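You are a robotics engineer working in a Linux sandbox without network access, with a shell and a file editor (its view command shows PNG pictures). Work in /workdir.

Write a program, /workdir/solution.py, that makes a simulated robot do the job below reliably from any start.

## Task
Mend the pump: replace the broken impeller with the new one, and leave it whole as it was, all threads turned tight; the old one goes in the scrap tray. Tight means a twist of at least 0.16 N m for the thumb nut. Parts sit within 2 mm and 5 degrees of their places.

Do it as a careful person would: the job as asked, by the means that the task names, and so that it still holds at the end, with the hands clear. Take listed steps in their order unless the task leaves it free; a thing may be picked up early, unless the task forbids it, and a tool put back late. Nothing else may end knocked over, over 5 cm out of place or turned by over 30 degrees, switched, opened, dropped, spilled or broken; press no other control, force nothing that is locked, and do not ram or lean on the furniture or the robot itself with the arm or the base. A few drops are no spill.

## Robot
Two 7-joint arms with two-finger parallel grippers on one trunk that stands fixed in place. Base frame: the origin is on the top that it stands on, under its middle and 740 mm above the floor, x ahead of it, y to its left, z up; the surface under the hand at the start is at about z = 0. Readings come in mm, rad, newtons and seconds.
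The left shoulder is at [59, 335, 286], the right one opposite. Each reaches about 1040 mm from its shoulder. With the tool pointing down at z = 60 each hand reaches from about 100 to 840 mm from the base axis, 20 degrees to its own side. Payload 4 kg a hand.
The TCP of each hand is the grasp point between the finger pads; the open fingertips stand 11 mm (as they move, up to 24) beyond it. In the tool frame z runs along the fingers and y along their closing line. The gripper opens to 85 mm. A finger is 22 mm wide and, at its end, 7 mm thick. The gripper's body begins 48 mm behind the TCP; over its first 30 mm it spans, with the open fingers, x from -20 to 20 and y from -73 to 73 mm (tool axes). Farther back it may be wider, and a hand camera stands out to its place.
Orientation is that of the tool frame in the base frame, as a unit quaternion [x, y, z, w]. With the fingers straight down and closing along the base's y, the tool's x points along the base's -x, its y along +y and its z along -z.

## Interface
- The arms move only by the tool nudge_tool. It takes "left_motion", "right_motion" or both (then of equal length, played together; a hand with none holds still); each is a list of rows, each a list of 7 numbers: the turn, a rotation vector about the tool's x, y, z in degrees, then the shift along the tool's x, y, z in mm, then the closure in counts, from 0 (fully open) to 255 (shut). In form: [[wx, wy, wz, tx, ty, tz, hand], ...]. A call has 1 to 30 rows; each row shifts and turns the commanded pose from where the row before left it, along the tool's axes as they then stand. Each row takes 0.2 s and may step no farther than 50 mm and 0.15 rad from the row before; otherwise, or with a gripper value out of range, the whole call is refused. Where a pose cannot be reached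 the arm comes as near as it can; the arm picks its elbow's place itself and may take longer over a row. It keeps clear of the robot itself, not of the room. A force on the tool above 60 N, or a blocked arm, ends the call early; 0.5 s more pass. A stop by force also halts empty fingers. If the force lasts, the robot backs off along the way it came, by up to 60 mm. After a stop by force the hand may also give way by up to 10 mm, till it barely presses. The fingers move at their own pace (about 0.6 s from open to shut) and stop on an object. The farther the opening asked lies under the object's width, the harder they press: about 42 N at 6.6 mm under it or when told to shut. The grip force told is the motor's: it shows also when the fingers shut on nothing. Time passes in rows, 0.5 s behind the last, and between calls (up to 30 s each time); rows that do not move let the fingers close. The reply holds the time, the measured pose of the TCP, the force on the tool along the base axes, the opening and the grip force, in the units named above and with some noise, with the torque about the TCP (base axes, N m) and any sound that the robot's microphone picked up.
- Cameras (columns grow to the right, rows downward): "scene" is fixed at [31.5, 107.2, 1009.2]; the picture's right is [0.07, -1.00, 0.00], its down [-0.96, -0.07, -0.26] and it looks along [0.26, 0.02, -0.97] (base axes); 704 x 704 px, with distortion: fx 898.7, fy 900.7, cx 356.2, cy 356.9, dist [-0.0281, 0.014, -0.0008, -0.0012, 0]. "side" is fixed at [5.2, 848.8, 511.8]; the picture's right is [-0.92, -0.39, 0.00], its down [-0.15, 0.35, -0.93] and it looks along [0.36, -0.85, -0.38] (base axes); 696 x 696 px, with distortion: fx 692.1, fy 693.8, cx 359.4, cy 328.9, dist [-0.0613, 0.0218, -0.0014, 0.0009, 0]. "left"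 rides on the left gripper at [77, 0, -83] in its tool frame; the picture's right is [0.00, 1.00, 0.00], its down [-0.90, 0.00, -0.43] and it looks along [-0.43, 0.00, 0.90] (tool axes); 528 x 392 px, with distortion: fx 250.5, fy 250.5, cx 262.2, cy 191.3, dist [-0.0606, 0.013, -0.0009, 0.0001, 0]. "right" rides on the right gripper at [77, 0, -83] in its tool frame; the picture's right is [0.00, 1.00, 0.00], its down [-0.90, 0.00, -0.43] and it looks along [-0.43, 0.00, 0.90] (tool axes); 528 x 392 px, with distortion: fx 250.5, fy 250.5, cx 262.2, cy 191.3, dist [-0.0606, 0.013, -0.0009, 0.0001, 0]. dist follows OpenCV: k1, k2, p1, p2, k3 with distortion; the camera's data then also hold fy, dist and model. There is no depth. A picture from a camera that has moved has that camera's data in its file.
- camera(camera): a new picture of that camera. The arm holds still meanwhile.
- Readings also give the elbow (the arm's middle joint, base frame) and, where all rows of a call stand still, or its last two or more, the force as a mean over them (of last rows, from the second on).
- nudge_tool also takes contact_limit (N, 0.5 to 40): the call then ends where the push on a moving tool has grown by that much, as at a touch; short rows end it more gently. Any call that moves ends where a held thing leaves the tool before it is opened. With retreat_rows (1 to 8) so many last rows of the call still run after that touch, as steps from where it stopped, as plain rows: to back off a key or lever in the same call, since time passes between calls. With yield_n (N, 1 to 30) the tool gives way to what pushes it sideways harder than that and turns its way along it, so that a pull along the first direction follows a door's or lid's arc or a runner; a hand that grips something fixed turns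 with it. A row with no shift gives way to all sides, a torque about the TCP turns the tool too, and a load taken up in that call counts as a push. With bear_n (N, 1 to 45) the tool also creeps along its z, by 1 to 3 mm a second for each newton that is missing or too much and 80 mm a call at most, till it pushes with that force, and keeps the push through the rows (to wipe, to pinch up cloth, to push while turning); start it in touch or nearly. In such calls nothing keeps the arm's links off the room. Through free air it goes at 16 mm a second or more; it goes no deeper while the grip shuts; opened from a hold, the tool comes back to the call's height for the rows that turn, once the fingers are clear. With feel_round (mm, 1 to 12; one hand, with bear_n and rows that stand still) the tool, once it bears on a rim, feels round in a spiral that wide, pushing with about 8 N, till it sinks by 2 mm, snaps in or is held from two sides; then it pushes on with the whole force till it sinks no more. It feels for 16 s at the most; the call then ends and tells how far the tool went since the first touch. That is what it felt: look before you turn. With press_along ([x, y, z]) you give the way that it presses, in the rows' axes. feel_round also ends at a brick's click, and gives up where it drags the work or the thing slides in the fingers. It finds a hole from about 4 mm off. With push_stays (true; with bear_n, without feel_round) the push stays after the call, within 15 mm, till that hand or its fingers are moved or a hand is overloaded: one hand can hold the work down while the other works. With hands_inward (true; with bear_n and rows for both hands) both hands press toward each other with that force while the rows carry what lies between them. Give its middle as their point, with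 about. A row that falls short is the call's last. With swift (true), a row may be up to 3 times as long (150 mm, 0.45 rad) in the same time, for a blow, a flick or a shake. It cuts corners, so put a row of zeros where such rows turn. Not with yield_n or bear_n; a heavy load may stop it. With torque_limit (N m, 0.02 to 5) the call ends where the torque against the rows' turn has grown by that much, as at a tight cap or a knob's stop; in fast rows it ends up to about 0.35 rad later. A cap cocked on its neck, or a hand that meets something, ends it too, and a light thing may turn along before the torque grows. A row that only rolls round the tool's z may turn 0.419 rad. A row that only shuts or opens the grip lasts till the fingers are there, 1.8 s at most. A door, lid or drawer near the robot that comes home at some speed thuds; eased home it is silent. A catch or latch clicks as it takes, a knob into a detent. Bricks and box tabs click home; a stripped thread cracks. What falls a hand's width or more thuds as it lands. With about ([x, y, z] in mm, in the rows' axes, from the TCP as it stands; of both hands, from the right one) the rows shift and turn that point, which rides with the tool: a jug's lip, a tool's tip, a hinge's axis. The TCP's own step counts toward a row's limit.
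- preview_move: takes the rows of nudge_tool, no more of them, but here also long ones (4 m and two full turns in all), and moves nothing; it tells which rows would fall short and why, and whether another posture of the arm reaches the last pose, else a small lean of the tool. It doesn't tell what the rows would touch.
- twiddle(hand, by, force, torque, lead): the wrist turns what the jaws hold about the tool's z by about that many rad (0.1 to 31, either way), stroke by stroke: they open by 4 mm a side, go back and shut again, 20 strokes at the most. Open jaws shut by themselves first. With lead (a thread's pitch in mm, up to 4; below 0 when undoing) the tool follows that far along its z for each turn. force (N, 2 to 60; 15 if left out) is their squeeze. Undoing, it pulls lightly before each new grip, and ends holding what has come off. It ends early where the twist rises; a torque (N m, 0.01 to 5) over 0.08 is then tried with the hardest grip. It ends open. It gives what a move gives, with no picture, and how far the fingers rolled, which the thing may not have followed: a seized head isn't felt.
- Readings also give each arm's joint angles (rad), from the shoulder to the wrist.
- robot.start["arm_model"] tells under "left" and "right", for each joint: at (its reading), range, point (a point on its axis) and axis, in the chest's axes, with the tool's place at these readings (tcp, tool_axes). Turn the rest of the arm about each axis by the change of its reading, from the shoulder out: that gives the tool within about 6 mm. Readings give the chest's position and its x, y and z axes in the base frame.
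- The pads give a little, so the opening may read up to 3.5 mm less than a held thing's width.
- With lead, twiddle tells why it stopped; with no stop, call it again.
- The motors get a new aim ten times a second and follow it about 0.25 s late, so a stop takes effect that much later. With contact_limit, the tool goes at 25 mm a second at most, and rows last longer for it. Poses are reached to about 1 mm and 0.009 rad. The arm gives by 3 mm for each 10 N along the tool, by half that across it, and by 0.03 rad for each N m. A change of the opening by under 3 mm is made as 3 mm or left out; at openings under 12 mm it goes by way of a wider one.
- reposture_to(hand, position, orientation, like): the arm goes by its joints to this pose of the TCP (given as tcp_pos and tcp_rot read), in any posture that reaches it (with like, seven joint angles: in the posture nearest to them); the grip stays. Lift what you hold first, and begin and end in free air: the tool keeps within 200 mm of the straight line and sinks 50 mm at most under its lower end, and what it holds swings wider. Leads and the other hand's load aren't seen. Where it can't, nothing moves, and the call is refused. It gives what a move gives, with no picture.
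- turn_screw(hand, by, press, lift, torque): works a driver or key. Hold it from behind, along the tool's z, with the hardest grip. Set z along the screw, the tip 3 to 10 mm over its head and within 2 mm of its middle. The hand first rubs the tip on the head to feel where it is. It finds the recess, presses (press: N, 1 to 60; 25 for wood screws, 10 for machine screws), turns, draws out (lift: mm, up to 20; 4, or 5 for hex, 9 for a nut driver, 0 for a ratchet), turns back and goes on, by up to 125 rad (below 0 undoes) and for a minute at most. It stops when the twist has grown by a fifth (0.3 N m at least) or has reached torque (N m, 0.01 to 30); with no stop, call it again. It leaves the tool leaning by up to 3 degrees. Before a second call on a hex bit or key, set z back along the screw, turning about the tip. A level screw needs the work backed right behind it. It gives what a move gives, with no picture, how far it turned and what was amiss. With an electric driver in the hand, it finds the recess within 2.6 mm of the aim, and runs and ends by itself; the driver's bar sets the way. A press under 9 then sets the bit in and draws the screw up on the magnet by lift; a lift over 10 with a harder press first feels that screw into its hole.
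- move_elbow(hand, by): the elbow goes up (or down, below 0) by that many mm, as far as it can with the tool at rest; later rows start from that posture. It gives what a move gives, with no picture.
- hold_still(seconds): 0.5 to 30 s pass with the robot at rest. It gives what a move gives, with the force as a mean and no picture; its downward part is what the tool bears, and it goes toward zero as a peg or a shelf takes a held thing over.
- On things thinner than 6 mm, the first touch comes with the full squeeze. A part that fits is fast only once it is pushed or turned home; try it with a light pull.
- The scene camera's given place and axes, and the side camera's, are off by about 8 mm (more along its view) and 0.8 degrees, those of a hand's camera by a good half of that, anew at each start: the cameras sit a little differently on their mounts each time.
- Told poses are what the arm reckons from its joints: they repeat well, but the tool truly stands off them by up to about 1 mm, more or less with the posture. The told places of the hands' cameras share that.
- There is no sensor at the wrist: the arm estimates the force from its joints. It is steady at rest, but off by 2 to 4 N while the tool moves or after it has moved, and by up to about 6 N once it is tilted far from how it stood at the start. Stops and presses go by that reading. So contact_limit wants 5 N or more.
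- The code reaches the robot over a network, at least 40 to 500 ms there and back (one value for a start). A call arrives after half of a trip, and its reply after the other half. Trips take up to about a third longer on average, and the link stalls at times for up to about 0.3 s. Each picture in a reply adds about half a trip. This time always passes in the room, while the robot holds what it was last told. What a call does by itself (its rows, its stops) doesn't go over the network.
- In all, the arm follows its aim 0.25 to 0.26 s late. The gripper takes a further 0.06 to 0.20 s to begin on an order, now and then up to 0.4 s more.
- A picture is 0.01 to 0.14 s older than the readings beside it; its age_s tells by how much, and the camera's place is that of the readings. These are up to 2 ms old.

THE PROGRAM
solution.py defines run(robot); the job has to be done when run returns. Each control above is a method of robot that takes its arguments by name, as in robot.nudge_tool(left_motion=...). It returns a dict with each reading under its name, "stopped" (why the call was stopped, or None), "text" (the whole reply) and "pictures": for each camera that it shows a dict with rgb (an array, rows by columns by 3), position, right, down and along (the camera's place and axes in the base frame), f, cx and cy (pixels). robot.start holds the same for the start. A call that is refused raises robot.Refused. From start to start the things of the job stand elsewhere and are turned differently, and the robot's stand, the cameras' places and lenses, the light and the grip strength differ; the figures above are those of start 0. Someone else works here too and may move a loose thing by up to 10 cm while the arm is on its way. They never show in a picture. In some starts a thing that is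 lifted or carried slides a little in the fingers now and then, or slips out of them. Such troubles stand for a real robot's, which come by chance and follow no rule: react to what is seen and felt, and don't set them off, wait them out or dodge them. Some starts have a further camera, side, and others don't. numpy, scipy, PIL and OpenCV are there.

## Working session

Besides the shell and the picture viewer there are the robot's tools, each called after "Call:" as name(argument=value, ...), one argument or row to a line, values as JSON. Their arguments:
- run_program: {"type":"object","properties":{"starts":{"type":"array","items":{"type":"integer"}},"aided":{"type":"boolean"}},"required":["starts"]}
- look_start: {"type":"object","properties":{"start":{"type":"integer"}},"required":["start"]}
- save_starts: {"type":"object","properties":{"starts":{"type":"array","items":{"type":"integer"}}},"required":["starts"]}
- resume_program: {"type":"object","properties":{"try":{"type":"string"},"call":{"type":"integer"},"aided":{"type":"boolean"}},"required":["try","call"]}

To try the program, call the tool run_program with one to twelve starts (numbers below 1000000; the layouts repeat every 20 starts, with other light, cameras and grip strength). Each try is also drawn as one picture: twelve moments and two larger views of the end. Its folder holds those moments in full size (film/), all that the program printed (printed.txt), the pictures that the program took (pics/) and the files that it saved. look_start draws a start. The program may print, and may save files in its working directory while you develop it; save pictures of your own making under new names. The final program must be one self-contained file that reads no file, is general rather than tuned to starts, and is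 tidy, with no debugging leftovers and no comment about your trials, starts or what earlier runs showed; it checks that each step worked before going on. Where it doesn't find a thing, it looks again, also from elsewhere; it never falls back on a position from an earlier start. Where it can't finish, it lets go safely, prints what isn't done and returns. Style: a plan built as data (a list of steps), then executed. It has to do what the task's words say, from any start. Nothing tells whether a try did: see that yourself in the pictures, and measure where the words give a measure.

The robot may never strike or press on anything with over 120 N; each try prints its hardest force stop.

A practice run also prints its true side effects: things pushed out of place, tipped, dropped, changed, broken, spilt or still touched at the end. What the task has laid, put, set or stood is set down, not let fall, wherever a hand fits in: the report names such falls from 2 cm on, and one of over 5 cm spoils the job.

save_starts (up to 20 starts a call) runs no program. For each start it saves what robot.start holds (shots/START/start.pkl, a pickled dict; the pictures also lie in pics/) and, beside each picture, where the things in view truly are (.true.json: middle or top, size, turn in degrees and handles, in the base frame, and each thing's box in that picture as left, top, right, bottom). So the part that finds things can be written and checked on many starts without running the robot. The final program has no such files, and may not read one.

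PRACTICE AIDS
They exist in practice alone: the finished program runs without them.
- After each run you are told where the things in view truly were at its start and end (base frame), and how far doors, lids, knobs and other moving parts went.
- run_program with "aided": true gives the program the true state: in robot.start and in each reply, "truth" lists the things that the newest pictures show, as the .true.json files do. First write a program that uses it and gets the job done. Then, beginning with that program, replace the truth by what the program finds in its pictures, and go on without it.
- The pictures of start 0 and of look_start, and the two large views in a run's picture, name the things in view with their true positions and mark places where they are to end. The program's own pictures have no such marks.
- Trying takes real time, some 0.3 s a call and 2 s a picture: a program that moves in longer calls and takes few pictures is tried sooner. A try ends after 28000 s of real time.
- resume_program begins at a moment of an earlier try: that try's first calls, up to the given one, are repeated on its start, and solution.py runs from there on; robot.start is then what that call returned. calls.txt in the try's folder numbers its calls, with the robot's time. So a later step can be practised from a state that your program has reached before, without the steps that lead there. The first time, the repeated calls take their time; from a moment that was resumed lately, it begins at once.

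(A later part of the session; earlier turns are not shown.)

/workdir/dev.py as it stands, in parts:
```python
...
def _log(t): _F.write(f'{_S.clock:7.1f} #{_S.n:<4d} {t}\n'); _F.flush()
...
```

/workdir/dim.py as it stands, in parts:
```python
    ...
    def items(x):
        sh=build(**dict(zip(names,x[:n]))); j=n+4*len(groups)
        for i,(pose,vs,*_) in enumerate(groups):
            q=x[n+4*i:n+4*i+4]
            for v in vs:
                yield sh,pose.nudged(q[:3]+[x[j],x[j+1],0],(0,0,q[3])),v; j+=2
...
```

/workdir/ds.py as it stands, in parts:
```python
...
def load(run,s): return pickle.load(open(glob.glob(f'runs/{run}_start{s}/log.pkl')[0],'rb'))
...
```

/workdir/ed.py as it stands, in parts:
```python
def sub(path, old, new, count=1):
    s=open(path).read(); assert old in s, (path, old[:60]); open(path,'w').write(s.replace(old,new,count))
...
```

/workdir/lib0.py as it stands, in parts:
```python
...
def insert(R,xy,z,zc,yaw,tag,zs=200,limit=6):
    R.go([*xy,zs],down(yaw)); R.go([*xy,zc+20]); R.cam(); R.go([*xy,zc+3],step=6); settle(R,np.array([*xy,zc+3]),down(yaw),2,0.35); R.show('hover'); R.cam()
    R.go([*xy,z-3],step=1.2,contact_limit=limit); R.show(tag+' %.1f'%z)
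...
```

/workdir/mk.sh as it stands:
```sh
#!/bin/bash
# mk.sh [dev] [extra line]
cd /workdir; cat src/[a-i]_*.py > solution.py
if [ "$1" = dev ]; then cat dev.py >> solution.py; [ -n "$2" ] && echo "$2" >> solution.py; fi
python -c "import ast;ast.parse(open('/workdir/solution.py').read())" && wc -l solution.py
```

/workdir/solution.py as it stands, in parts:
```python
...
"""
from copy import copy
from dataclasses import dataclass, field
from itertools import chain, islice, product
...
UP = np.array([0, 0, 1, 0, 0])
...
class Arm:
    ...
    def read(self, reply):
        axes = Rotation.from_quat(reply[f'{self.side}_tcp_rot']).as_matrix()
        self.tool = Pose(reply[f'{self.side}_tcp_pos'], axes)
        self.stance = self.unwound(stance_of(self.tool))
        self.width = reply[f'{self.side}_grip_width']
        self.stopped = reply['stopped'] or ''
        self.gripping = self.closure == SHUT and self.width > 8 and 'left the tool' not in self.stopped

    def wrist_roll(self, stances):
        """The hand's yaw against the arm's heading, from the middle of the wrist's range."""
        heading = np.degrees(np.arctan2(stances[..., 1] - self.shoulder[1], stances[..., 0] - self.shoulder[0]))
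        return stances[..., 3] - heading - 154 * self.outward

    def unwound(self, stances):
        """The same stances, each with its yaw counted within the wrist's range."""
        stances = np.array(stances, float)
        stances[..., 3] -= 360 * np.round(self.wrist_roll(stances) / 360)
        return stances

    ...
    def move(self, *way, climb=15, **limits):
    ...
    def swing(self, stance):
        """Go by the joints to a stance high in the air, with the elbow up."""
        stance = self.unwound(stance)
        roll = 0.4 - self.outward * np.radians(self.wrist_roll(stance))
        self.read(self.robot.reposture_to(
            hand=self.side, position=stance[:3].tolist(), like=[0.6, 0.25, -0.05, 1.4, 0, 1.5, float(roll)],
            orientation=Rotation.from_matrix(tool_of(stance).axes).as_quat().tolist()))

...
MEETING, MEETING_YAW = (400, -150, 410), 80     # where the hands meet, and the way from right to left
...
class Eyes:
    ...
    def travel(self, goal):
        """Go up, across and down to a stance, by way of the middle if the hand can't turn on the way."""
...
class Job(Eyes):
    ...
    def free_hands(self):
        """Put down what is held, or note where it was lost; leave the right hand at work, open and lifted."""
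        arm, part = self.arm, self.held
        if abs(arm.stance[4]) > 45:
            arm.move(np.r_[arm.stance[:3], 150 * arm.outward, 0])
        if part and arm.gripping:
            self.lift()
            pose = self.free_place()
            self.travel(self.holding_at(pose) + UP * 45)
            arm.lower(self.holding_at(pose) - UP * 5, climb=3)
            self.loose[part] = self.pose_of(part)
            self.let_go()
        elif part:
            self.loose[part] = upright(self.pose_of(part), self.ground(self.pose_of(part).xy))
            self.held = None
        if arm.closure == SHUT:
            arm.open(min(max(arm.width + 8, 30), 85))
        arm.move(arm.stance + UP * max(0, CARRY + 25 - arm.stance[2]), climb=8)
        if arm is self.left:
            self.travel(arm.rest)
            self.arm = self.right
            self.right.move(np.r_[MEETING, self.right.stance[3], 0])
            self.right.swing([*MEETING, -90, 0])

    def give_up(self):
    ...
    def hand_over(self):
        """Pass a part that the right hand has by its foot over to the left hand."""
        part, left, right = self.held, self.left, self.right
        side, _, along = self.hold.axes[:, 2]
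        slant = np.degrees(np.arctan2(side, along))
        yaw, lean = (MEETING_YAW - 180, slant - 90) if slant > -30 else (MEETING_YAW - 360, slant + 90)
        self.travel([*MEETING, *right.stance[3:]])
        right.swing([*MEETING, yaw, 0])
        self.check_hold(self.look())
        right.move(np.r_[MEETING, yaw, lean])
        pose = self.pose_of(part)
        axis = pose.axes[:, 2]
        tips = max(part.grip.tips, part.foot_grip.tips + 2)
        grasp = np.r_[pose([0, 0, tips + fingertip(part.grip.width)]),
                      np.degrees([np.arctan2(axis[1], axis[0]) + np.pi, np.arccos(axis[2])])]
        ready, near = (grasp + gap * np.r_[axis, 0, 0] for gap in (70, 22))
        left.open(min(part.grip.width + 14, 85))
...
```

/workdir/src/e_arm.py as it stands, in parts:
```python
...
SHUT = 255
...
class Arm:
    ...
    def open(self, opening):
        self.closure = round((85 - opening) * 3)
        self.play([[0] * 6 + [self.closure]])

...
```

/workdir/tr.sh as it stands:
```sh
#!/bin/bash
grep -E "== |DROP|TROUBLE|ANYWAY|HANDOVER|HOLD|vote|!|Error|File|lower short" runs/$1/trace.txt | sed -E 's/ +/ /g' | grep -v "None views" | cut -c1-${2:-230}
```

```bash
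cd /workdir; cat dev.py; ls runs | tail -8; ls runs/036_start116; cat runs/036_start116/printed.txt | cut -c1-250
```

```text
# ======================= development tracing =======================
import pickle, sys, time, traceback, os
np.set_printoptions(precision=1, suppress=True, linewidth=200)
class _Spy:
    def __init__(s, robot): s.r = robot; s.start = robot.start; s.Refused = robot.Refused; s.last = robot.start; s.truth = robot.start.get('truth') or []; s.n = 0; s.pics = 0; s.clock = robot.start['clock']
    def __getattr__(s, name):
        def call(**k):
            o = getattr(s.r, name)(**k); s.n += 1; s.clock = o.get('clock', s.clock)
            if name == 'camera': s.truth = o.get('truth') or []; s.pics += 1
            else:
                s.last = o
                heard = [l for l in o['text'].split('\n') if l.startswith('heard')]
                heard += [l[:170] for l in o['text'].split('\n') if 'out of reach' in l or 'short by' in l]
                if name == 'twiddle' or heard or (o['stopped'] and 'changed by as much' not in o['stopped']):
                    _log(f"  !{name} {heard or ''} {o['stopped']} rolled={o.get('fingers rolled')} p={np.array(o['right_tcp_pos'])} w={o['right_grip_width']} q={np.array(o['right_joint angles'])}")
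            return o
        return call
_F = None; _S = None; _J = None; _META = []
def _log(t): _F.write(f'{_S.clock:7.1f} #{_S.n:<4d} {t}\n'); _F.flush()
_NAMES = {id(BOARD): 'pump motor', id(NUT): 'thumb nut', id(CAP): 'lock cap', id(TRAP): 'coin trap', id(HOUSING): 'pump housing', id(RING): 'clamp ring', id(IMPELLER): 'new impeller', id(BROKEN_IMPELLER): 'broken impeller', id(TRAY): 'scrap tray'}
def _true(shape, pose):
    c = []
    for t in _S.truth:
        if t['name'] == _NAMES.get(id(shape)) and 'centre' in t:
            off = {id(HOUSING): 16.2, id(RING): 0}.get(id(shape), 0)
            p = np.array(t['centre'][:2], float) - rot('z', t['yaw'])[:2, 0] * off
            if shape is RING: p = p + rot('z', t['yaw'])[:2, 0] * 11.6
            c.append((np.linalg.norm(p - pose.xy), f"err={pose.xy - p} dyaw={wrap(pose.yaw - t['yaw'], shape.period or 360):.0f} z={t['foot_top_z'][0]:.0f} tilt={t['tilt']:.0f}"))
    return min(c)[1] if c else ''
_fit = fit
def fit(shapes, pose, views, *a, **k):
    f = _fit(shapes, pose, views, *a, **k); who = sys._getframe(1).f_code.co_name
    if who in ('sight_pump', 'take_hold', 'roll_back'):
        _log(f"    {who} {_NAMES[id(shapes[0])]} s={f.support:.2f} n={f.count} at={f.pose.pos} yaw={f.pose.yaw:.1f} d={f.pose.pos - pose.pos} {_true(shapes[0], f.pose)}")
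    if who == '<genexpr>': _LAST.append(f)
    if who in ('<listcomp>', 'pump_lifted') and shapes[0] is BOARD and len(a) > 1 and a[1] == (8, 4, 2): _log(f'      lift fit s={f.support:.2f} n={f.count} z={f.pose.pos[2]:.1f} up={f.pose.axes[:2, 2] * 57}')
    return f
_LAST = []
_settle_on = settle_on
def settle_on(shape, pose, view, window):
    f = _settle_on(shape, pose, view, window); who = sys._getframe(1).f_code.co_name
    if who.startswith(('sight', 'check_spout')):
        _log(f"    {who} {_NAMES[id(shape)]} " + (f"s={f.support:.2f} n={f.count} at={f.pose.pos} d={f.pose.pos - pose.pos} {_true(shape, f.pose)}" if f else f'NONE {_true(shape, pose)}'))
    return f
def _after(cls, name, say):
    old = getattr(cls, name)
    def new(self, *a, **k):
        _LAST.clear(); r = old(self, *a, **k); t = say(self, r, *a, **k)
        if t: _log(t)
        return r
    setattr(cls, name, new)
def _look(j, v):
    _META.append(dict(n=_S.n, pos=j.arm.tool.pos, axes=j.arm.tool.axes, width=j.arm.width, truth=_S.truth, lens=j.lens.errors.copy(), mat=j.mat, who=sys._getframe(2).f_code.co_name,
                      held=j.held and j.held.name, hold=j.held and (j.hold.pos, j.hold.axes), pump=j.pump and (j.pump.pos, j.pump.yaw)))
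_after(Eyes, 'look', _look)
_after(Eyes, 'seek', lambda j, r, name, shape, *a, **k: f'  SEEK {name} -> {r.pos} {_true(shape, r)}')
_after(Eyes, 'calibrate', lambda j, r, *a: f'  lens {j.lens.errors.round(2).tolist()} {_true(BOARD, j.pump)}')
_after(Job, 'check_hold', lambda j, r, v: f"    check_hold z={r:.1f} hold={j.hold.pos} s={max(_LAST, key=lambda f: f.count).support:.2f} {_true(j.held.shape, j.pose_of(j.held))}")
_after(Job, 'take_hold', lambda j, r, p, g: f"  HOLD {p.name} hold={j.hold.pos} w={j.arm.width} ff={_S.last['right_finger_force']} stance={j.arm.stance} q={np.array(_S.last['right_joint angles'])}")
_after(Eyes, 'pump_lifted', lambda j, r, p, v: f"    lifted={r}")
_after(Eyes, 'above_seat', lambda j, r, p, v, heights=0: f"    above_seat {p.name} {r and round(r, 1)} s={max(_LAST, key=lambda f: f.count).support if _LAST else 0:.2f} {_true(p.shape, j.seat_of(p))}")
_after(Arm, 'roll', lambda a, r, ang, *x, **k: f"      roll {ang:.0f} {a.stance} F={np.array(_S.last['right_contact_force'])} T={_S.last['right_torque'][2]} q={np.array(_S.last['right_joint angles'])}" if VERBOSE and k.get('torque_limit') else None)
def _nuts():
    p = [t for t in _S.truth if 'motor' in t['name']]
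    if not p: return ''
    p = p[0]; return f"pump {p['centre'][:2]} {p['yaw']} nuts " + str(sorted((int((np.degrees(np.arctan2(t['centre'][1] - p['centre'][1], t['centre'][0] - p['centre'][0])) - p['yaw']) % 360 // 120) + 1, (t['yaw'] - p['yaw']) % 360) for t in _S.truth if 'thumb' in t['name'] and t['centre'][2] > 100))
_after(Job, 'reach_for_nut', lambda j, r, n, end: f'  RANGE {np.round(j.stroke_range(n))} {_nuts()}')
_after(Job, 'check_seat', lambda j, r, n, **k: f'  SEATED {_nuts()}' if n in NUTS else None)
_after(Arm, 'lower', lambda a, r, goal, *x, **k: f'    lower short={r:.1f} off={a.stance[:2] - goal[:2]} F={np.array(_S.last["right_contact_force"])}' if a.stopped else None)
_after(Arm, 'settle', lambda a, r, goal: f'    settle off={a.stance - goal}' if np.hypot(*(a.stance - goal)[:2]) > .35 else None)
_fit_any_way = fit_any_way
def _tilt(p): return np.degrees(np.arccos(np.clip(p.axes[2, 2], -1, 1)))
def fit_any_way(shape, place, views):
    f = _fit_any_way(shape, place, views); _log(f"  ANYWAY {_NAMES[id(shape)]} place={place} s={f.support:.2f} n={f.count} at={f.pose.pos} tilt={_tilt(f.pose):.0f} yaw={f.pose.yaw:.0f} low={shape.span(f.pose)[0]:.1f} TRUE {[(t['centre'], t['tilt']) for t in _S.truth if t['name'] == _NAMES[id(shape)] and 'centre' in t]}"); return f
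_likeliest_place = likeliest_place
def likeliest_place(*a):
    r = _likeliest_place(*a); _log(f'    vote {r[0]:.3f} {r[1]} views={len(a[1])}'); return r
_db = Arm.draw_back
def _draw_back(a):
    o = _S.last; _log(f"  HANDOVER {a.side} back: L {_J.left.stance} w={_J.left.width} q={np.array(o['left_joint angles'])} F={np.array(o['left_contact_force'])} R {_J.right.stance} q={np.array(o['right_joint angles'])} hold={_J.hold.pos}")
    if VERBOSE: _J.look()
    _db(a)
Arm.draw_back = _draw_back
VERBOSE = False
_attempt = attempt
def attempt(robot, words, action, *things):
    _log('== ' + words); j = _J
    pickle.dump(dict(lens=j.lens.errors, mat=j.mat, bare=np.packbits(j.bare), pump=j.pump and (j.pump.pos, j.pump.axes), tray=j.tray and (j.tray.pos, j.tray.axes), closure=j.arm.closure,
                     loose={p.name: (q.pos, q.axes) for p, q in j.loose.items()}, turns={p.name: t for p, t in j.turns.items()}, words=words), open(f'state_{_S.n:04d}.pkl', 'wb'))
    try: action(*things)
    except (Trouble, robot.Refused) as trouble:
        _log(f'** TROUBLE {trouble} [{" < ".join(f.name for f in traceback.extract_tb(trouble.__traceback__)[:0:-1])}]'); print(f'{_S.clock:.0f} Could not {words}: {trouble}')
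        return False
    return True
_Job = Job
RESUME = None
def Job(robot):
    global _J, PLAN
    _J = j = _Job(robot)
    if RESUME:
        d = pickle.load(open(RESUME, 'rb')); parts = {p.name: p for p in NUTS + STACK + [OLD_IMPELLER, NEW_IMPELLER]}
        j.lens.adjust(d['lens']); j.mat = d['mat']; j.bare = np.unpackbits(d['bare'])[:j.bare.size].reshape(j.bare.shape) > 0; j.pump = Pose(*d['pump']); j.tray = Pose(*d['tray']); j.arm.closure = d['closure']
        j.loose = {parts[n]: Pose(*q) for n, q in d['loose'].items()}; j.turns = {parts[n]: t for n, t in d['turns'].items()}
        PLAN = PLAN[[s[0] for s in PLAN].index(d['words']):]
    return j
_run = run
def run(robot):
    global _F, _S
    _F = open('trace.txt', 'w'); _S = _Spy(robot); t0 = time.time()
    try: _run(_S)
    except Exception: _log(traceback.format_exc()); raise
    finally:
        pickle.dump(_META, open('meta.pkl', 'wb')); print(f'robot {_S.clock:.0f} s, real {time.time() - t0:.0f} s, cpu {time.process_time():.0f}, calls {_S.n}, pictures {_S.pics}')
029_start156
030_start11
031_start116
032_start116
033_start116
034_start116
035_start116
036_start116
calls.txt
film
film.png
meta.pkl
pics
printed.txt
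solution.py
state_0000.pkl
state_0001.pkl
state_0023.pkl
state_0061.pkl
state_0062.pkl
state_0064.pkl
state_0066.pkl
state_0068.pkl
state_0080.pkl
state_0081.pkl
state_0084.pkl
state_0095.pkl
state_0116.pkl
state_0129.pkl
state_0142.pkl
state_0155.pkl
state_0176.pkl
state_0234.pkl
state_0253.pkl
state_0301.pkl
state_0315.pkl
state_0328.pkl
state_0349.pkl
state_0388.pkl
state_0390.pkl
state_0392.pkl
trace.txt
768 Could not new impeller: dropped
864 Could not clamp ring: the arm falls short
866 Could not put things right: the arm falls short
868 Could not put things right: the arm falls short
871 Could not put things right: the arm falls short
885 Could not lock cap: the fingers do not go round the lock cap
892 Could not thumb nut 1: the arm falls short
966 Could not thumb nut 2: dropped
997 Could not put things right: the hand cannot get at the thumb nut 2
1035 Could not put things right: the hand cannot get at the thumb nut 2
1074 Could not put things right: the hand cannot get at the thumb nut 2
1120 Could not housing: dropped
1307 Could not coin trap: dropped
1417 Could not put things right: the fingers are empty
1445 Could not put things right: the hand cannot get at the coin trap
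1473 Could not put things right: the hand cannot get at the coin trap
1520 Could not broken impeller: dropped
1615 Could not put things right: the arm falls short
1618 Could not put things right: the arm falls short
1621 Could not put things right: the arm falls short
Not done: broken impeller
robot 1651 s, real 482 s, cpu 67, calls 402, pictures 100
```

```bash
cd /workdir; ./tr.sh 036_start116 200 | head -150
```

```text
 717.3 #0 == take off the lock cap
 721.3 #1 == new impeller
 740.6 #15 HOLD new impeller hold=[ 0.1 -0. 24.9] w=46.0 ff=31.9 stance=[ 315.4 -232.8 24.9 -121.4 -0. ] q=[ 0.2 0.6 -0.1 2.4 0.4 0.2 0.3]
 756.9 #20 !nudge_tool ['heard: thud'] None rolled=None p=[ 387. -203.4 234.6] w=84.8 q=[-1. 1.3 -0.6 2.2 -1. 1.3 3.1]
 768.3 #23 DROP new impeller lean -105 from [ 386.9 -204. ]
 768.3 #23 ** TROUBLE dropped [_drop]
 768.3 #23 == put things right
 780.0 #28 vote 0.175 [455. -55. 14.] views=2
 791.9 #35 ANYWAY new impeller place=[455. -55. 14.] s=0.95 n=201 at=[458.2 -46.8 2.6] tilt=1 yaw=44 low=2.1 TRUE [([460.0, -46.0, 8.0], 0)]
 806.5 #42 HOLD new impeller hold=[ 8.1 -0.3 26.6] w=46.0 ff=31.8 stance=[452.3 -41. 29.5 -45.8 30.2] q=[1.2 0.9 0.3 1.7 0.4 0.7 1.1]
 826.2 #48 lower short=6.7 off=[ 0.7 -0.1] F=[-0.8 -1.3 1.7]
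 840.1 #55 vote 0.288 [ 310. -200. 8.] views=2
 856.0 #61 ANYWAY new impeller place=[ 310. -200. 8.] s=0.95 n=370 at=[ 307.3 -198.5 -0.2] tilt=0 yaw=44 low=-0.2 TRUE [([308.0, -198.0, 8.0], 0)]
 856.0 #61 == new impeller
 856.0 #61 == clamp ring
 864.4 #62 !nudge_tool ['right hand out of reach, approached as far as the arm can: row 22 (row 22: joint 1 at its end (1 is at the shoulder); short by 11.0 mm and 0.14 rad)'] None rolled=None p=[372.
 864.4 #62 ** TROUBLE the arm falls short [move < travel < reach_for < pick < _drop]
 864.4 #62 == put things right
 866.5 #64 !nudge_tool ['right hand out of reach, approached as far as the arm can: row 2 (row 2: joint 1 at its end (1 is at the shoulder); short by 31.0 mm and 0.122 rad)'] None rolled=None p=[372.2
 866.5 #64 ** TROUBLE the arm falls short [move < travel < look_down < looks_around < likely_places < locate < stand_up < recover]
 866.5 #64 == put things right
 868.5 #66 !nudge_tool ['right hand out of reach, approached as far as the arm can: row 2 (row 2: joint 1 at its end (1 is at the shoulder); short by 32.0 mm and 0.122 rad)'] None rolled=None p=[372.2
 868.5 #66 ** TROUBLE the arm falls short [move < travel < look_down < looks_around < likely_places < locate < stand_up < recover]
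 868.5 #66 == put things right
 870.6 #68 !nudge_tool ['right hand out of reach, approached as far as the arm can: row 2 (row 2: joint 1 at its end (1 is at the shoulder); short by 30.0 mm and 0.122 rad)'] None rolled=None p=[373.3
 870.6 #68 ** TROUBLE the arm falls short [move < travel < look_down < looks_around < likely_places < locate < stand_up < recover]
 870.6 #68 == clamp ring
 870.6 #68 == lock cap
 879.9 #76 !nudge_tool ['right hand out of reach, approached as far as the arm can: row 2 (row 2: joint 1 at its end (1 is at the shoulder); short by 4.0 mm and 0.017 rad)'] None rolled=None p=[309.4 
 881.8 #78 !nudge_tool ['right hand out of reach, approached as far as the arm can: row 1 (row 1: joint 1 at its end (1 is at the shoulder); short by 3.0 mm and 0.017 rad)'] None rolled=None p=[309.9 
 885.1 #80 !nudge_tool ['right hand out of reach, approached as far as the arm can: row 8 (row 8: joint 1 at its end (1 is at the shoulder); short by 3.0 mm and 0.0 rad)'] None rolled=None p=[308.9 -6
 885.1 #80 ** TROUBLE the fingers do not go round the lock cap [reach_for < pick < _drop]
 885.1 #80 == put things right
 887.4 #81 == lock cap
 887.4 #81 == thumb nut 1
 892.1 #84 !nudge_tool ['right hand out of reach, approached as far as the arm can: row 5 (row 5: joint 1 at its end (1 is at the shoulder); short by 10.0 mm and 0.052 rad)'] None rolled=None p=[215.3
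 892.1 #84 ** TROUBLE the arm falls short [move < travel < reach_for < pick < _drop]
 892.1 #84 == put things right
 899.8 #89 vote 0.272 [180. -70. 8.] views=2
 919.6 #95 ANYWAY thumb nut place=[180. -70. 8.] s=0.89 n=191 at=[180.5 -71. -0.1] tilt=4 yaw=122 low=-0.7 TRUE [([180.0, -70.0, 11.0], 0), ([301.0, 70.0, 11.0], 0), ([181.0, -20.0, 11.0], 0)]
 919.6 #95 == thumb nut 1
 919.6 #95 == thumb nut 2
 941.0 #108 HOLD thumb nut 2 hold=[ 0.5 -0.5 28.7] w=23.5 ff=31.7 stance=[300.5 69.1 28.7 -60. 0.3] q=[ 1.1 0.7 0.1 1.8 -0.1 0.6 1.2]
 957.4 #113 !nudge_tool ['heard: thud'] None rolled=None p=[ 394. -215.9 170.5] w=85.3 q=[-0.2 0.5 0.3 2.3 -1.1 1.1 2.8]
 965.6 #116 DROP thumb nut 2 lean -50 from [ 394. -214.7]
 965.6 #116 ** TROUBLE dropped [_drop]
 965.6 #116 == put things right
 980.4 #122 vote 0.130 [ 375. -365. 44.] views=2
 997.4 #129 ANYWAY thumb nut place=[ 375. -365. 44.] s=0.80 n=143 at=[ 390.2 -383. 15.1] tilt=90 yaw=-95 low=3.6 TRUE [([180.0, -70.0, 11.0], 0), ([381.0, -383.0, 12.0], 89), ([181.0, -20.0, 11.0], 0)
 997.4 #129 ** TROUBLE the hand cannot get at the thumb nut 2 [gather < stand_up < recover]
 997.4 #129 == put things right
 1014.4 #135 vote 0.189 [ 380. -375. 8.] views=2
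 1035.0 #142 ANYWAY thumb nut place=[ 380. -375. 8.] s=0.77 n=147 at=[ 391.8 -383.9 11.2] tilt=93 yaw=-24 low=-1.5 TRUE [([180.0, -70.0, 11.0], 0), ([381.0, -383.0, 12.0], 89), ([181.0, -20.0, 11.0], 
 1035.0 #142 ** TROUBLE the hand cannot get at the thumb nut 2 [gather < stand_up < recover]
 1035.0 #142 == put things right
 1053.0 #148 vote 0.192 [ 380. -375. 8.] views=2
 1073.5 #155 ANYWAY thumb nut place=[ 380. -375. 8.] s=0.76 n=134 at=[ 390.4 -383.1 14.2] tilt=92 yaw=-79 low=1.7 TRUE [([180.0, -70.0, 11.0], 0), ([381.0, -383.0, 12.0], 89), ([181.0, -20.0, 11.0], 0
 1073.5 #155 ** TROUBLE the hand cannot get at the thumb nut 2 [gather < stand_up < recover]
 1073.5 #155 == thumb nut 2
 1073.5 #155 == housing
 1094.3 #168 HOLD housing hold=[ 0.5 -1. 68.2] w=32.8 ff=32.3 stance=[240.8 120. 68.2 -75.9 0. ] q=[ 1.2 0.7 0. 1.7 -0. 0.7 0.6]
 1120.2 #176 DROP housing lean -80 from [ 395.6 -208.2]
 1120.2 #176 ** TROUBLE dropped [_drop]
 1120.2 #176 == put things right
 1135.1 #182 vote 0.135 [ 330. -335. 86.] views=2
 1153.3 #189 ANYWAY pump housing place=[ 330. -335. 86.] s=0.11 n=81 at=[ 337.8 -333.3 74.8] tilt=47 yaw=-64 low=43.1 TRUE [([425.0, -111.0, 32.0], 2)]
 1167.0 #192 vote 0.153 [ 460. -215. 116.] views=3
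 1173.4 #198 ANYWAY pump housing place=[ 460. -215. 116.] s=0.26 n=51 at=[ 410.3 -200.9 94.3] tilt=57 yaw=75 low=62.8 TRUE [([425.0, -111.0, 32.0], 2)]
 1182.1 #200 vote 0.155 [ 420. -110. 44.] views=4
 1190.3 #206 ANYWAY pump housing place=[ 420. -110. 44.] s=0.86 n=480 at=[434.2 -97.4 3.6] tilt=3 yaw=-120 low=1.7 TRUE [([425.0, -111.0, 32.0], 2)]
 1209.7 #216 HOLD housing hold=[ 7.3 -1.4 69.5] w=32.8 ff=31.9 stance=[428.6 -97.3 72.9 15.1 9.9] q=[ 0.3 0.6 -0.4 2. 0.7 0.5 2.2]
 1225.0 #221 lower short=5.5 off=[0.3 0.3] F=[-0.9 1.6 1.3]
 1237.3 #228 vote 0.246 [280. 90. 8.] views=2
 1253.3 #234 ANYWAY pump housing place=[280. 90. 8.] s=0.99 n=686 at=[281.3 90.2 0.1] tilt=0 yaw=151 low=-0.0 TRUE [([267.0, 98.0, 31.0], 0)]
 1253.3 #234 == housing
 1253.3 #234 == coin trap
 1278.4 #245 HOLD coin trap hold=[-0. -0.7 40.9] w=58.0 ff=31.8 stance=[139.4 159.5 40.9 -60. -0.3] q=[ 1.2 0.8 -0.3 1.7 0.3 0.7 0.4]
 1295.4 #250 !nudge_tool ['heard: thud'] None rolled=None p=[ 373.1 -210.6 234.1] w=84.8 q=[-1.1 1.5 -0.7 2.2 -0.9 1.1 3. ]
 1307.1 #253 DROP coin trap lean -112 from [ 373.8 -210.8]
 1307.1 #253 ** TROUBLE dropped [_drop]
 1307.1 #253 == put things right
 1315.8 #258 vote 0.160 [ 425. -135. 14.] views=2
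 1322.1 #264 ANYWAY coin trap place=[ 425. -135. 14.] s=0.73 n=134 at=[ 412.3 -136. 39.2] tilt=165 yaw=-178 low=-5.8 TRUE [([416.0, -137.0, 20.0], 180)]
 1337.7 #270 HOLD coin trap hold=[ 2.2 2.7 -2.1] w=57.5 ff=32.1 stance=[ 414.7 -138.7 37.3 0.2 5.2] q=[ 0.5 0.6 -0.1 2.1 0.3 0.4 2.4]
 1365.8 #281 vote 0.213 [ 390. -280. 50.] views=2
 1387.9 #289 ANYWAY coin trap place=[ 390. -280. 50.] s=0.95 n=301 at=[ 390.3 -284.6 40.5] tilt=179 yaw=-168 low=1.1 TRUE []
 1411.1 #299 HOLD coin trap hold=[ 1.6 -0.6 -0.7] w=57.5 ff=31.4 stance=[ 390.7 -285.1 39.5 -33.5 -0. ] q=[ 0.3 0.6 0.2 2.2 -0.3 0.4 2.7]
 1416.9 #301 !nudge_tool ['heard: thud'] stopped in row 19 (right hand): the held thing left the tool; the commanded pose is now the measured one rolled=None p=[ 395.7 -211.5 311.6] w=34.9 q=[ 0.5 0.1
 1416.9 #301 ** TROUBLE the fingers are empty [play < move < travel < hand_over < stand_up < recover]
 1416.9 #301 == put things right
 1429.9 #308 vote 0.246 [ 415. -150. 32.] views=2
 1444.7 #315 ANYWAY coin trap place=[ 415. -150. 32.] s=0.84 n=233 at=[ 430.1 -136.9 28.5] tilt=90 yaw=130 low=-0.4 TRUE [([415.0, -149.0, 29.0], 90)]
 1444.7 #315 ** TROUBLE the hand cannot get at the coin trap [gather < stand_up < recover]
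 1444.7 #315 == put things right
 1459.1 #321 vote 0.258 [ 410. -150. 50.] views=2
 1473.1 #328 ANYWAY coin trap place=[ 410. -150. 50.] s=0.92 n=273 at=[ 400.4 -161.9 28.5] tilt=91 yaw=141 low=-0.8 TRUE [([415.0, -149.0, 29.0], 90)]
 1473.1 #328 ** TROUBLE the hand cannot get at the coin trap [gather < stand_up < recover]
 1473.1 #328 == coin trap
 1473.1 #328 == broken impeller
 1490.7 #340 HOLD broken impeller hold=[-0.5 -0.7 28.1] w=46.0 ff=31.2 stance=[308.6 -58.5 99.1 -55.1 0.1] q=[ 1.1 0.5 0.3 2.1 -0.2 0.6 1.6]
 1493.7 #341 !nudge_tool ['heard: pop'] None rolled=None p=[307.9 -58.8 135.7] w=46.0 q=[ 1.1 0.4 0.3 2. -0.2 0.8 1.5]
 1507.0 #345 !nudge_tool ['heard: thud'] None rolled=None p=[ 381.7 -224.4 235.6] w=46.0 q=[-0.9 1.1 -0.4 2.2 -1. 1.4 3.1]
 1508.3 #346 !nudge_tool ['heard: thud'] None rolled=None p=[ 381.6 -224.2 235.6] w=84.8 q=[-0.9 1.1 -0.4 2.2 -1. 1.4 3.1]
 1519.6 #349 DROP broken impeller lean -100 from [ 381.5 -224. ]
 1519.6 #349 ** TROUBLE dropped [_drop]
 1519.6 #349 == put things right
 1531.3 #354 vote 0.210 [ 375. -175. 14.] views=2
 1555.2 #362 ANYWAY broken impeller place=[ 375. -175. 14.] s=0.99 n=320 at=[ 371.5 -173.7 15.5] tilt=179 yaw=180 low=-0.4 TRUE [([372.0, -173.0, 8.0], 180)]
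 1576.3 #372 HOLD broken impeller hold=[ 0.7 -0.6 18.9] w=45.6 ff=31.4 stance=[ 368.6 -177.7 33.6 -120.3 -15. ] q=[ 0. 0.6 -0.4 2.4 -1. -0. 1.8]
 1602.3 #383 HANDOVER right back: L [ 407.1 -104.1 415.3 260.5 89.7] w=43.3 q=[ 0.2 0.5 -0.2 1.9 -1.6 1.4 -0.7] F=[ 0.6 2.6 -0.8] R [ 399.8 -150.2 410.1 -99.8 -103.9] q=[-0.3 0.6 0.2 2.3 -1.4 1.9 2.9]
 1612.4 #386 !nudge_tool ['left hand out of reach, approached as far as the arm can: row 10 (row 10: joint 6 at its end (1 is at the shoulder); short by 2.0 mm and 0.157 rad)'] None rolled=None p=[ 26
 1615.4 #388 !nudge_tool ['left hand out of reach, approached as far as the arm can: row 2 (row 2: joint 6 at its end (1 is at the shoulder); short by 11.0 mm and 0.07 rad)'] None rolled=None p=[ 266.
 1615.4 #388 ** TROUBLE the arm falls short [move < travel < free_hands < stand_up < recover]
 1615.4 #388 == put things right
 1618.3 #390 !nudge_tool ['left hand out of reach, approached as far as the arm can: row 2 (row 2: joint 6 at its end (1 is at the shoulder); short by 20.0 mm and 0.122 rad)'] None rolled=None p=[ 266
 1618.3 #390 ** TROUBLE the arm falls short [move < travel < free_hands < recover]
 1618.3 #390 == put things right
 1621.3 #392 !nudge_tool ['left hand out of reach, approached as far as the arm can: row 2 (row 2: joint 6 at its end (1 is at the shoulder); short by 15.0 mm and 0.105 rad)'] None rolled=None p=[ 266
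 1621.3 #392 ** TROUBLE the arm falls short [move < travel < free_hands < recover]
 1621.3 #392 == let go
 1633.6 #395 lower short=227.9 off=[-0.2 -0.9] F=[-0.7 1. 1.8]
```

```bash
cd /workdir; grep -E "out of reach|HOLD|HANDOVER" runs/036_start116/trace.txt | sed -E 's/ +/ /g; s/hand out of reach, approached as far as the arm can//; s/\(1 is at the shoulder\)//' | cut -c1-330; sed -n '300,375p' runs/036_start116/calls.txt | cut -c1-200 | head -5; python - <<'E'
import pickle,numpy as np
np.set_printoptions(precision=2,suppress=True)
s=pickle.load(open('shots/0/start.pkl','rb')) if __import__('os').path.exists('shots/0/start.pkl') else None
for side in ('left','right'):
    m=s['arm_model'][side]
    print(side, {k:np.array(v) for k,v in m.items()})
E
```

```text
 740.6 #15 HOLD new impeller hold=[ 0.1 -0. 24.9] w=46.0 ff=31.9 stance=[ 315.4 -232.8 24.9 -121.4 -0. ] q=[ 0.2 0.6 -0.1 2.4 0.4 0.2 0.3]
 806.5 #42 HOLD new impeller hold=[ 8.1 -0.3 26.6] w=46.0 ff=31.8 stance=[452.3 -41. 29.5 -45.8 30.2] q=[1.2 0.9 0.3 1.7 0.4 0.7 1.1]
 864.4 #62 !nudge_tool ['right : row 22 (row 22: joint 1 at its end ; short by 11.0 mm and 0.14 rad)'] None rolled=None p=[372.2 -33.4 177.5] w=52.1 q=[ 3.1 -1. 1.6 1.8 1. 1.4 -0.3]
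 866.5 #64 !nudge_tool ['right : row 2 (row 2: joint 1 at its end ; short by 31.0 mm and 0.122 rad)'] None rolled=None p=[372.2 -32.9 177.6] w=52.1 q=[ 3.1 -1. 1.6 1.8 1. 1.4 -0.3]
 868.5 #66 !nudge_tool ['right : row 2 (row 2: joint 1 at its end ; short by 32.0 mm and 0.122 rad)'] None rolled=None p=[372.2 -32.9 178.7] w=52.1 q=[ 3.1 -1. 1.6 1.8 1. 1.4 -0.3]
 870.6 #68 !nudge_tool ['right : row 2 (row 2: joint 1 at its end ; short by 30.0 mm and 0.122 rad)'] None rolled=None p=[373.3 -31.9 179.9] w=52.1 q=[ 3.1 -1. 1.6 1.8 1. 1.4 -0.3]
 879.9 #76 !nudge_tool ['right : row 2 (row 2: joint 1 at its end ; short by 4.0 mm and 0.017 rad)'] None rolled=None p=[309.4 -59. 131.1] w=26.9 q=[ 3.1 -0.9 1.7 2.1 1. 1.2 -0.4]
 881.8 #78 !nudge_tool ['right : row 1 (row 1: joint 1 at its end ; short by 3.0 mm and 0.017 rad)'] None rolled=None p=[309.9 -59. 127.5] w=26.9 q=[ 3.1 -0.9 1.7 2.1 1. 1.2 -0.5]
 885.1 #80 !nudge_tool ['right : row 8 (row 8: joint 1 at its end ; short by 3.0 mm and 0.0 rad)'] None rolled=None p=[308.9 -60.9 116.4] w=26.9 q=[ 3.1 -1.1 1.6 2.1 1.1 1.3 -0.5]
 892.1 #84 !nudge_tool ['right : row 5 (row 5: joint 1 at its end ; short by 10.0 mm and 0.052 rad)'] None rolled=None p=[215.3 -68.2 178.3] w=32.8 q=[ 3.1 -0.5 1.7 2.2 0.6 1. 0.2]
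 941.0 #108 HOLD thumb nut 2 hold=[ 0.5 -0.5 28.7] w=23.5 ff=31.7 stance=[300.5 69.1 28.7 -60. 0.3] q=[ 1.1 0.7 0.1 1.8 -0.1 0.6 1.2]
 1094.3 #168 HOLD housing hold=[ 0.5 -1. 68.2] w=32.8 ff=32.3 stance=[240.8 120. 68.2 -75.9 0. ] q=[ 1.2 0.7 0. 1.7 -0. 0.7 0.6]
 1209.7 #216 HOLD housing hold=[ 7.3 -1.4 69.5] w=32.8 ff=31.9 stance=[428.6 -97.3 72.9 15.1 9.9] q=[ 0.3 0.6 -0.4 2. 0.7 0.5 2.2]
 1278.4 #245 HOLD coin trap hold=[-0. -0.7 40.9] w=58.0 ff=31.8 stance=[139.4 159.5 40.9 -60. -0.3] q=[ 1.2 0.8 -0.3 1.7 0.3 0.7 0.4]
 1337.7 #270 HOLD coin trap hold=[ 2.2 2.7 -2.1] w=57.5 ff=32.1 stance=[ 414.7 -138.7 37.3 0.2 5.2] q=[ 0.5 0.6 -0.1 2.1 0.3 0.4 2.4]
 1411.1 #299 HOLD coin trap hold=[ 1.6 -0.6 -0.7] w=57.5 ff=31.4 stance=[ 390.7 -285.1 39.5 -33.5 -0. ] q=[ 0.3 0.6 0.2 2.2 -0.3 0.4 2.7]
 1490.7 #340 HOLD broken impeller hold=[-0.5 -0.7 28.1] w=46.0 ff=31.2 stance=[308.6 -58.5 99.1 -55.1 0.1] q=[ 1.1 0.5 0.3 2.1 -0.2 0.6 1.6]
 1576.3 #372 HOLD broken impeller hold=[ 0.7 -0.6 18.9] w=45.6 ff=31.4 stance=[ 368.6 -177.7 33.6 -120.3 -15. ] q=[ 0. 0.6 -0.4 2.4 -1. -0. 1.8]
 1602.3 #383 HANDOVER right back: L [ 407.1 -104.1 415.3 260.5 89.7] w=43.3 q=[ 0.2 0.5 -0.2 1.9 -1.6 1.4 -0.7] F=[ 0.6 2.6 -0.8] R [ 399.8 -150.2 410.1 -99.8 -103.9] q=[-0.3 0.6 0.2 2.3 -1.4 1.9 2.9] hold=[-0.3 0.1 28.7]
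 1612.4 #386 !nudge_tool ['left : row 10 (row 10: joint 6 at its end ; short by 2.0 mm and 0.157 rad)'] None rolled=None p=[ 266.2 -439.8 409.6] w=58.4 q=[-0.7 -0.2 -0.2 1.7 -0. 1.6 1.6]
 1615.4 #388 !nudge_tool ['left : row 2 (row 2: joint 6 at its end ; short by 11.0 mm and 0.07 rad)'] None rolled=None p=[ 266.4 -439.6 409.6] w=58.4 q=[-0.7 -0.2 -0.2 1.7 -0. 1.6 1.6]
 1618.3 #390 !nudge_tool ['left : row 2 (row 2: joint 6 at its end ; short by 20.0 mm and 0.122 rad)'] None rolled=None p=[ 266.3 -439.7 409.6] w=58.4 q=[-0.7 -0.2 -0.2 1.7 -0. 1.6 1.6]
 1621.3 #392 !nudge_tool ['left : row 2 (row 2: joint 6 at its end ; short by 15.0 mm and 0.105 rad)'] None rolled=None p=[ 266.3 -439.6 409.6] w=58.4 q=[-0.7 -0.2 -0.2 1.7 -0. 1.6 1.6]
300 712.3 s nudge_tool
301 712.5 s camera
302 713.8 s nudge_tool
303 715.5 s nudge_tool
304 717.0 s nudge_tool
left {'at': array([-0.24,  0.18, -0.65,  1.66,  0.11,  1.35,  2.72]), 'range': array([[-3.05,  3.05],
       [-2.2 ,  2.2 ],
       [-3.05,  3.05],
       [ 0.03,  2.53],
       [-3.05,  3.05],
       [-2.04,  2.04],
       [-3.05,  3.05]]), 'point': array([[  60. ,  330. , -128.3],
       [  58.7,  335.2,    0. ],
       [  93.1,  350.4,  207.1],
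       [ 126.7,  353.5,  414.9],
       [ 309.2,  263.8,  369. ],
       [ 403.2,  221. ,  345.4],
       [ 403.1,  220.8,  177.9]]), 'axis': array([[ 0.  ,  0.  , -1.  ],
       [-0.24,  0.97,  0.  ],
       [ 0.17,  0.04,  0.98],
       [ 0.39,  0.92, -0.11],
       [ 0.89, -0.4 , -0.22],
       [ 0.41,  0.91, -0.  ],
       [-0.  , -0.  , -1.  ]]), 'slides': array([False, False, False, False, False, False, False]), 'tcp': array([403. , 220.8,  35.9]), 'tool_axes': array([[-1.,  0.,  0.],
       [ 0.,  1., -0.],
       [-0., -0., -1.]])}
right {'at': array([ 0.43,  0.21, -0.31,  1.5 ,  0.06,  1.44,  2.4 ]), 'range': array([[-3.05,  3.05],
       [-2.2 ,  2.2 ],
       [-3.05,  3.05],
       [ 0.03,  2.53],
       [-3.05,  3.05],
       [-2.04,  2.04],
       [-3.05,  3.05]]), 'point': array([[  60. , -330. , -128.3],
       [  62.2, -334.9,    0. ],
       [ 104.6, -322.5,  205.8],
       [ 140.1, -299.5,  412. ],
       [ 288.9, -155.7,  386.1],
       [ 366.5,  -84.9,  372.8],
       [ 366.5,  -84.7,  205.3]]), 'axis': array([[ 0.  ,  0.  ,  1.  ],
       [-0.42,  0.91,  0.  ],
       [-0.19, -0.09, -0.98],
       [-0.67,  0.74,  0.06],
       [-0.73, -0.67,  0.13],
       [-0.67,  0.74,  0.  ],
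       [-0.  , -0.  ,  1.  ]]), 'slides': array([False, False, False, False, False, False, False]), 'tcp': array([366.5, -84.7,  63.3]), 'tool_axes': array([[-1.,  0., -0.],
       [ 0.,  1.,  0.],
       [ 0.,  0., -1.]])}
```

View /workdir/runs/036_start116/film.png

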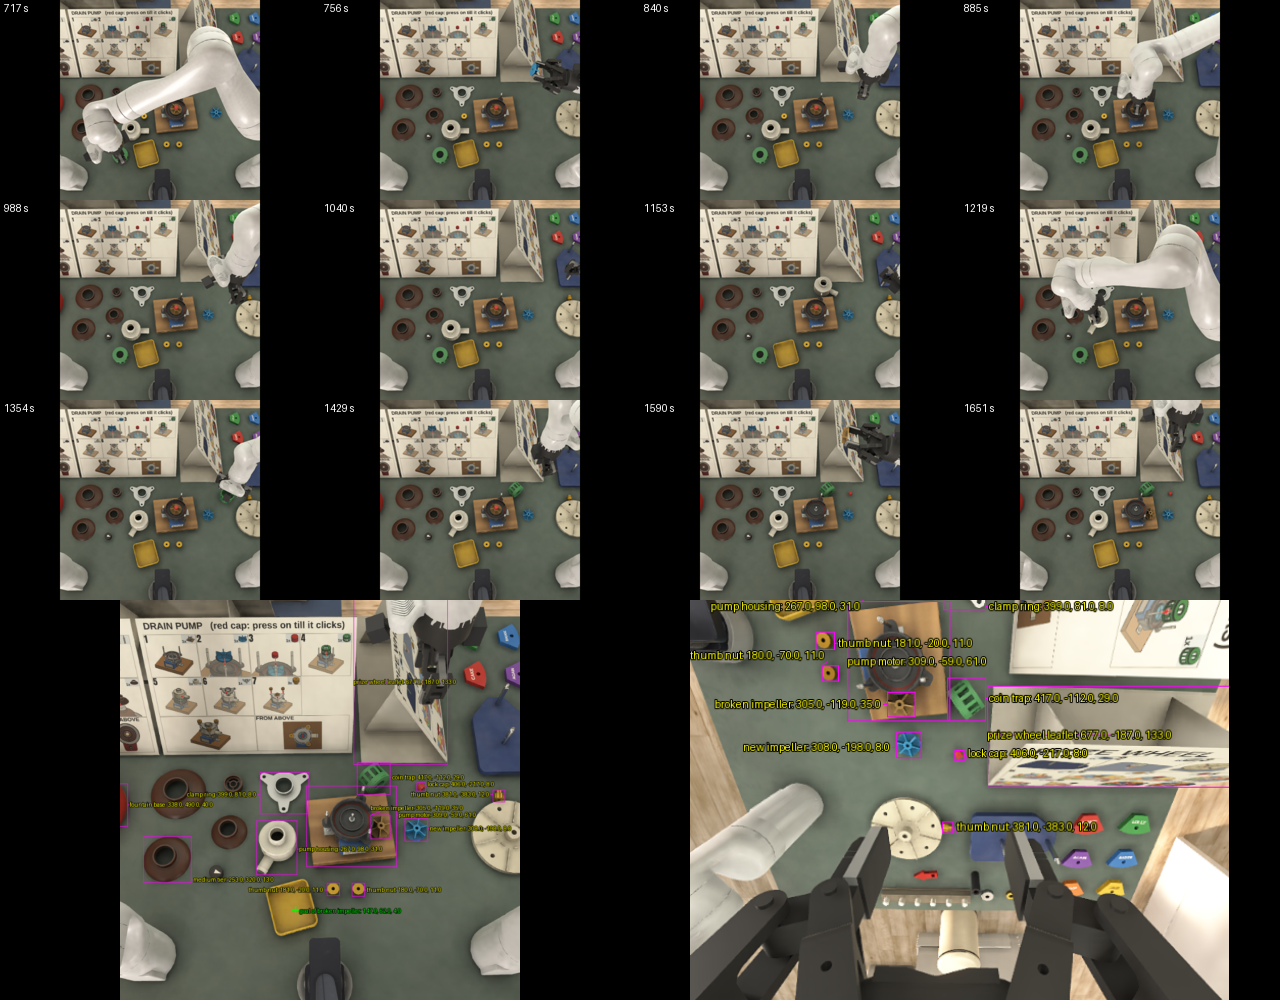

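```bash
cd /workdir; cat ed.py; cat > /tmp/p1.py <<'E'
import sys; sys.path.insert(0,'/workdir')
from ed import *
sub(A, "from copy import copy\n", "from contextlib import suppress\nfrom copy import copy\n")
sub(E, '''    def wrist_roll(self, stances):
        """The hand's yaw against the arm's heading, from the middle of the wrist's range."""
        heading = np.degrees(np.arctan2(stances[..., 1] - self.shoulder[1], stances[..., 0] - self.shoulder[0]))
        return stances[..., 3] - heading - 154 * self.outward
''', '''    def heading(self, stances):
        return np.degrees(np.arctan2(stances[..., 1] - self.shoulder[1], stances[..., 0] - self.shoulder[0]))

    def wrist_roll(self, stances):
        """The hand's yaw against the arm's heading, from the middle of the wrist's range."""
        return stances[..., 3] - self.heading(stances) - 154 * self.outward
''')
sub(E, '''        """Go by the joints to a stance high in the air, with the elbow up."""
        stance = self.unwound(stance)
        roll = 0.4 - self.outward * np.radians(self.wrist_roll(stance))
        self.read(self.robot.reposture_to(
            hand=self.side, position=stance[:3].tolist(), like=[0.6, 0.25, -0.05, 1.4, 0, 1.5, float(roll)],
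''', '''        """Rise as far as the arm will; then go by the joints to a stance high in the air, elbow up."""
        stance = self.unwound(stance)
        with suppress(Trouble):
            self.move(self.stance + UP * (stance[2] - self.stance[2]), climb=25)
        heading, roll = (-self.outward * np.radians([self.heading(stance), self.wrist_roll(stance)])).tolist()
        self.read(self.robot.reposture_to(
            hand=self.side, position=stance[:3].tolist(), like=[heading, 0.25, 0, 1.4, 0, 1.5, roll + 0.4],
''')
sub(H, '''        """Put down what is held, or note where it was lost; leave the right hand at work, open and lifted."""
        arm, part = self.arm, self.held
        if abs(arm.stance[4]) > 45:
            arm.move(np.r_[arm.stance[:3], 150 * arm.outward, 0])
''', '''        """Put down what is held, or note where it was lost; leave the right hand at work, open and lifted."""
        arm, part = self.arm, self.held
        if abs(arm.stance[4]) > 45:
            arm.swing([*MEETING, 120 * arm.outward, 0])
''')
sub(H, '''        if arm is self.left:
            self.travel(arm.rest)
            self.arm = self.right
            self.right.move(np.r_[MEETING, self.right.stance[3], 0])
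            self.right.swing([*MEETING, -90, 0])
''', '''        if arm is self.left:
            arm.swing(arm.rest)
            self.arm = self.right
        self.right.swing([*MEETING, -90, 0])
''')
sub(H, '''        self.travel([*MEETING, *right.stance[3:]])
        right.swing([*MEETING, yaw, 0])
''', '''        right.swing([*MEETING, yaw, 0])
''')
E
python /tmp/p1.py && ./mk.sh && grep -n "swing" solution.py
```

```text
def sub(path, old, new, count=1):
    s=open(path).read(); assert old in s, (path, old[:60]); open(path,'w').write(s.replace(old,new,count))
def cut(path, start, end, new):
    s=open(path).read(); a=s.index(start); b=s.index(end,a) if end else len(s); open(path,'w').write(s[:a]+new+s[b:])
A,B,C,D,E,F,G,H,I=['src/'+n+'.py' for n in 'a_head b_shapes c_view d_fit e_arm f_room g_job h_hands i_plan'.split()]
1554 solution.py
614:    def swing(self, stance):
1026:        self.right.swing([*MEETING, -90, 0])
1395:            arm.swing([*MEETING, 120 * arm.outward, 0])
1410:            arm.swing(arm.rest)
1412:        self.right.swing([*MEETING, -90, 0])
1485:        right.swing([*MEETING, yaw, 0])
```

```bash
cd /workdir; python - <<'E'
s=open('dev.py').read()
s=s.replace("""            o = getattr(s.r, name)(**k); s.n += 1;""","""            o = _inject(s, name, k) or getattr(s.r, name)(**k); s.n += 1;""")
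s=s.replace("_F = None; _S = None;","""INJECT = 0; _CARRIES = [0]; _NATURAL = (142, 145, 152)
def _inject(s, name, k):
    j = _J
    if not (INJECT and name == 'nudge_tool' and j.held and 'right_motion' in k and len(k) == 1 and sys._getframe(4).f_code.co_name == 'travel' and len(k['right_motion']) > 8): return
    _CARRIES[0] += 1
    if _CARRIES[0] not in INJECT: return
    rows = k['right_motion']; n = np.random.randint(3, len(rows) - 2); wide = round((85 - min(j.arm.width + 14, 85)) * 3)
    s.r.nudge_tool(right_motion=rows[:n] + [r[:6] + [wide] for r in rows[n:n + 2]] + [[0] * 6 + [wide]] * 2)
    o = s.r.nudge_tool(right_motion=[[0, 0, 0, 0, 0, 0, SHUT]]); _log(f'DROP {j.held.name} at {np.array(o["right_tcp_pos"])}'); print('DROP', j.held.name)
    return o
_F = None; _S = None;""")
s=s.replace("""    _F = open('trace.txt', 'w');""","""    global INJECT
    if INJECT:
        np.random.seed(int(abs(robot.start['right_tcp_pos'][0]) * 1000) % 99991); INJECT = [np.random.randint(1, 9), np.random.randint(10, 19)]
        if any(abs(robot.start['right_tcp_pos'][0] - x) < 0.3 and abs(robot.start['right_tcp_pos'][1] - y) < 0.3 for x, y in _NATURAL): INJECT = 0
    _F = open('trace.txt', 'w');""")
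s=s.replace("p={np.array(o['right_tcp_pos'])} w={o['right_grip_width']} q={np.array(o['right_joint angles'])}\")","p={np.array(o[_J.arm.side + '_tcp_pos'])} w={o[_J.arm.side + '_grip_width']} q={np.array(o[_J.arm.side + '_joint angles'])}\")")
open('dev.py','w').write(s)
E
grep -n "_NATURAL" dev.py | cut -c1-120; ls shots | head -50 | tr '\n' ' '; head -5 runs/029_start142/calls.txt; ls runs/029_start142/pics | head -3; cat rep.py
```

```text
20:INJECT = 0; _CARRIES = [0]; _NATURAL = (142, 145, 152)
124:        if any(abs(robot.start['right_tcp_pos'][0] - x) < 0.3 and abs(robot.start['right_tcp_pos'][1] - y) < 0.3 for
0 1 10 11 12 13 131 14 15 151 16 17 18 19 2 21 22 23 24 25 26 27 28 29 3 30 31 32 33 34 35 36 37 38 39 4 40 5 6 7 8 9 1 3.7 s nudge_tool
2 5.3 s nudge_tool
3 11.2 s reposture_to
4 14.6 s nudge_tool
5 14.6 s camera
000_left.json
000_left.png
000_right.json
import sys,re,glob,subprocess
for d in sorted(glob.glob(f'runs/{sys.argv[1]}_start*')):
    T=open(d+'/trace.txt').read().split('\n'); out=[]; h=None; step=''; nuts=[]
    for l in T:
        if '== ' in l: step=l.split('== ')[1].strip()
        m=re.search(r'HOLD (.*?) hold=\[(.*?)\].*ff=(\S+)',l)
        if m: h=float(m[2].split()[2]); ff=m[3]
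        m=re.search(r'check_hold z=(\S+) hold=\[(.*?)\] s=(\S+) (.*)',l)
        if m:
            z=float(m[2].split()[2]); t=re.search(r' z=(\S+) tilt=(\S+)',m[4])
            if abs(z-h)>.5 or (t and (abs(float(t[1])-float(m[1]))>3 or float(t[2])>4)): out.append(f"  {l.split()[1]} {step}: slide {z-h:+.1f} z={m[1]} true {t[0] if t else ''}")
            h=z
        if re.search('ANYWAY|HANDOVER|DROP|TROUBLE|out of reach|short by|crack|thud|left the',l) or ('SEEK' in l and 'find the pump' not in step): out.append('  '+re.sub(' +',' ',l[8:])[:190])
        m=re.search(r'(RANGE|SEATED).*nuts (.*)',l)
        if m and (step in ('tighten thumb nut 1','tighten thumb nut 1 once more') or step.startswith('see that thumb nut 1')):
            v=[int(b) for a,b in eval(m[2])]
            if not nuts or nuts[-1][0]!=step: nuts.append((step,v))
    print(d[5:],'grip',ff,*[v for _,v in nuts]); 
    if out: print('\n'.join(out))
```

Call:
save_starts(
  starts=[142,145,152],
)

```text
shots/142: start.pkl, pics/000_scene.true.json, pics/000_right.true.json, pics/000_left.true.json, pics/000_side.true.json
shots/145: start.pkl, pics/000_scene.true.json, pics/000_right.true.json, pics/000_left.true.json, pics/000_side.true.json
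shots/152: start.pkl, pics/000_scene.true.json, pics/000_right.true.json, pics/000_left.true.json, pics/000_side.true.json
```

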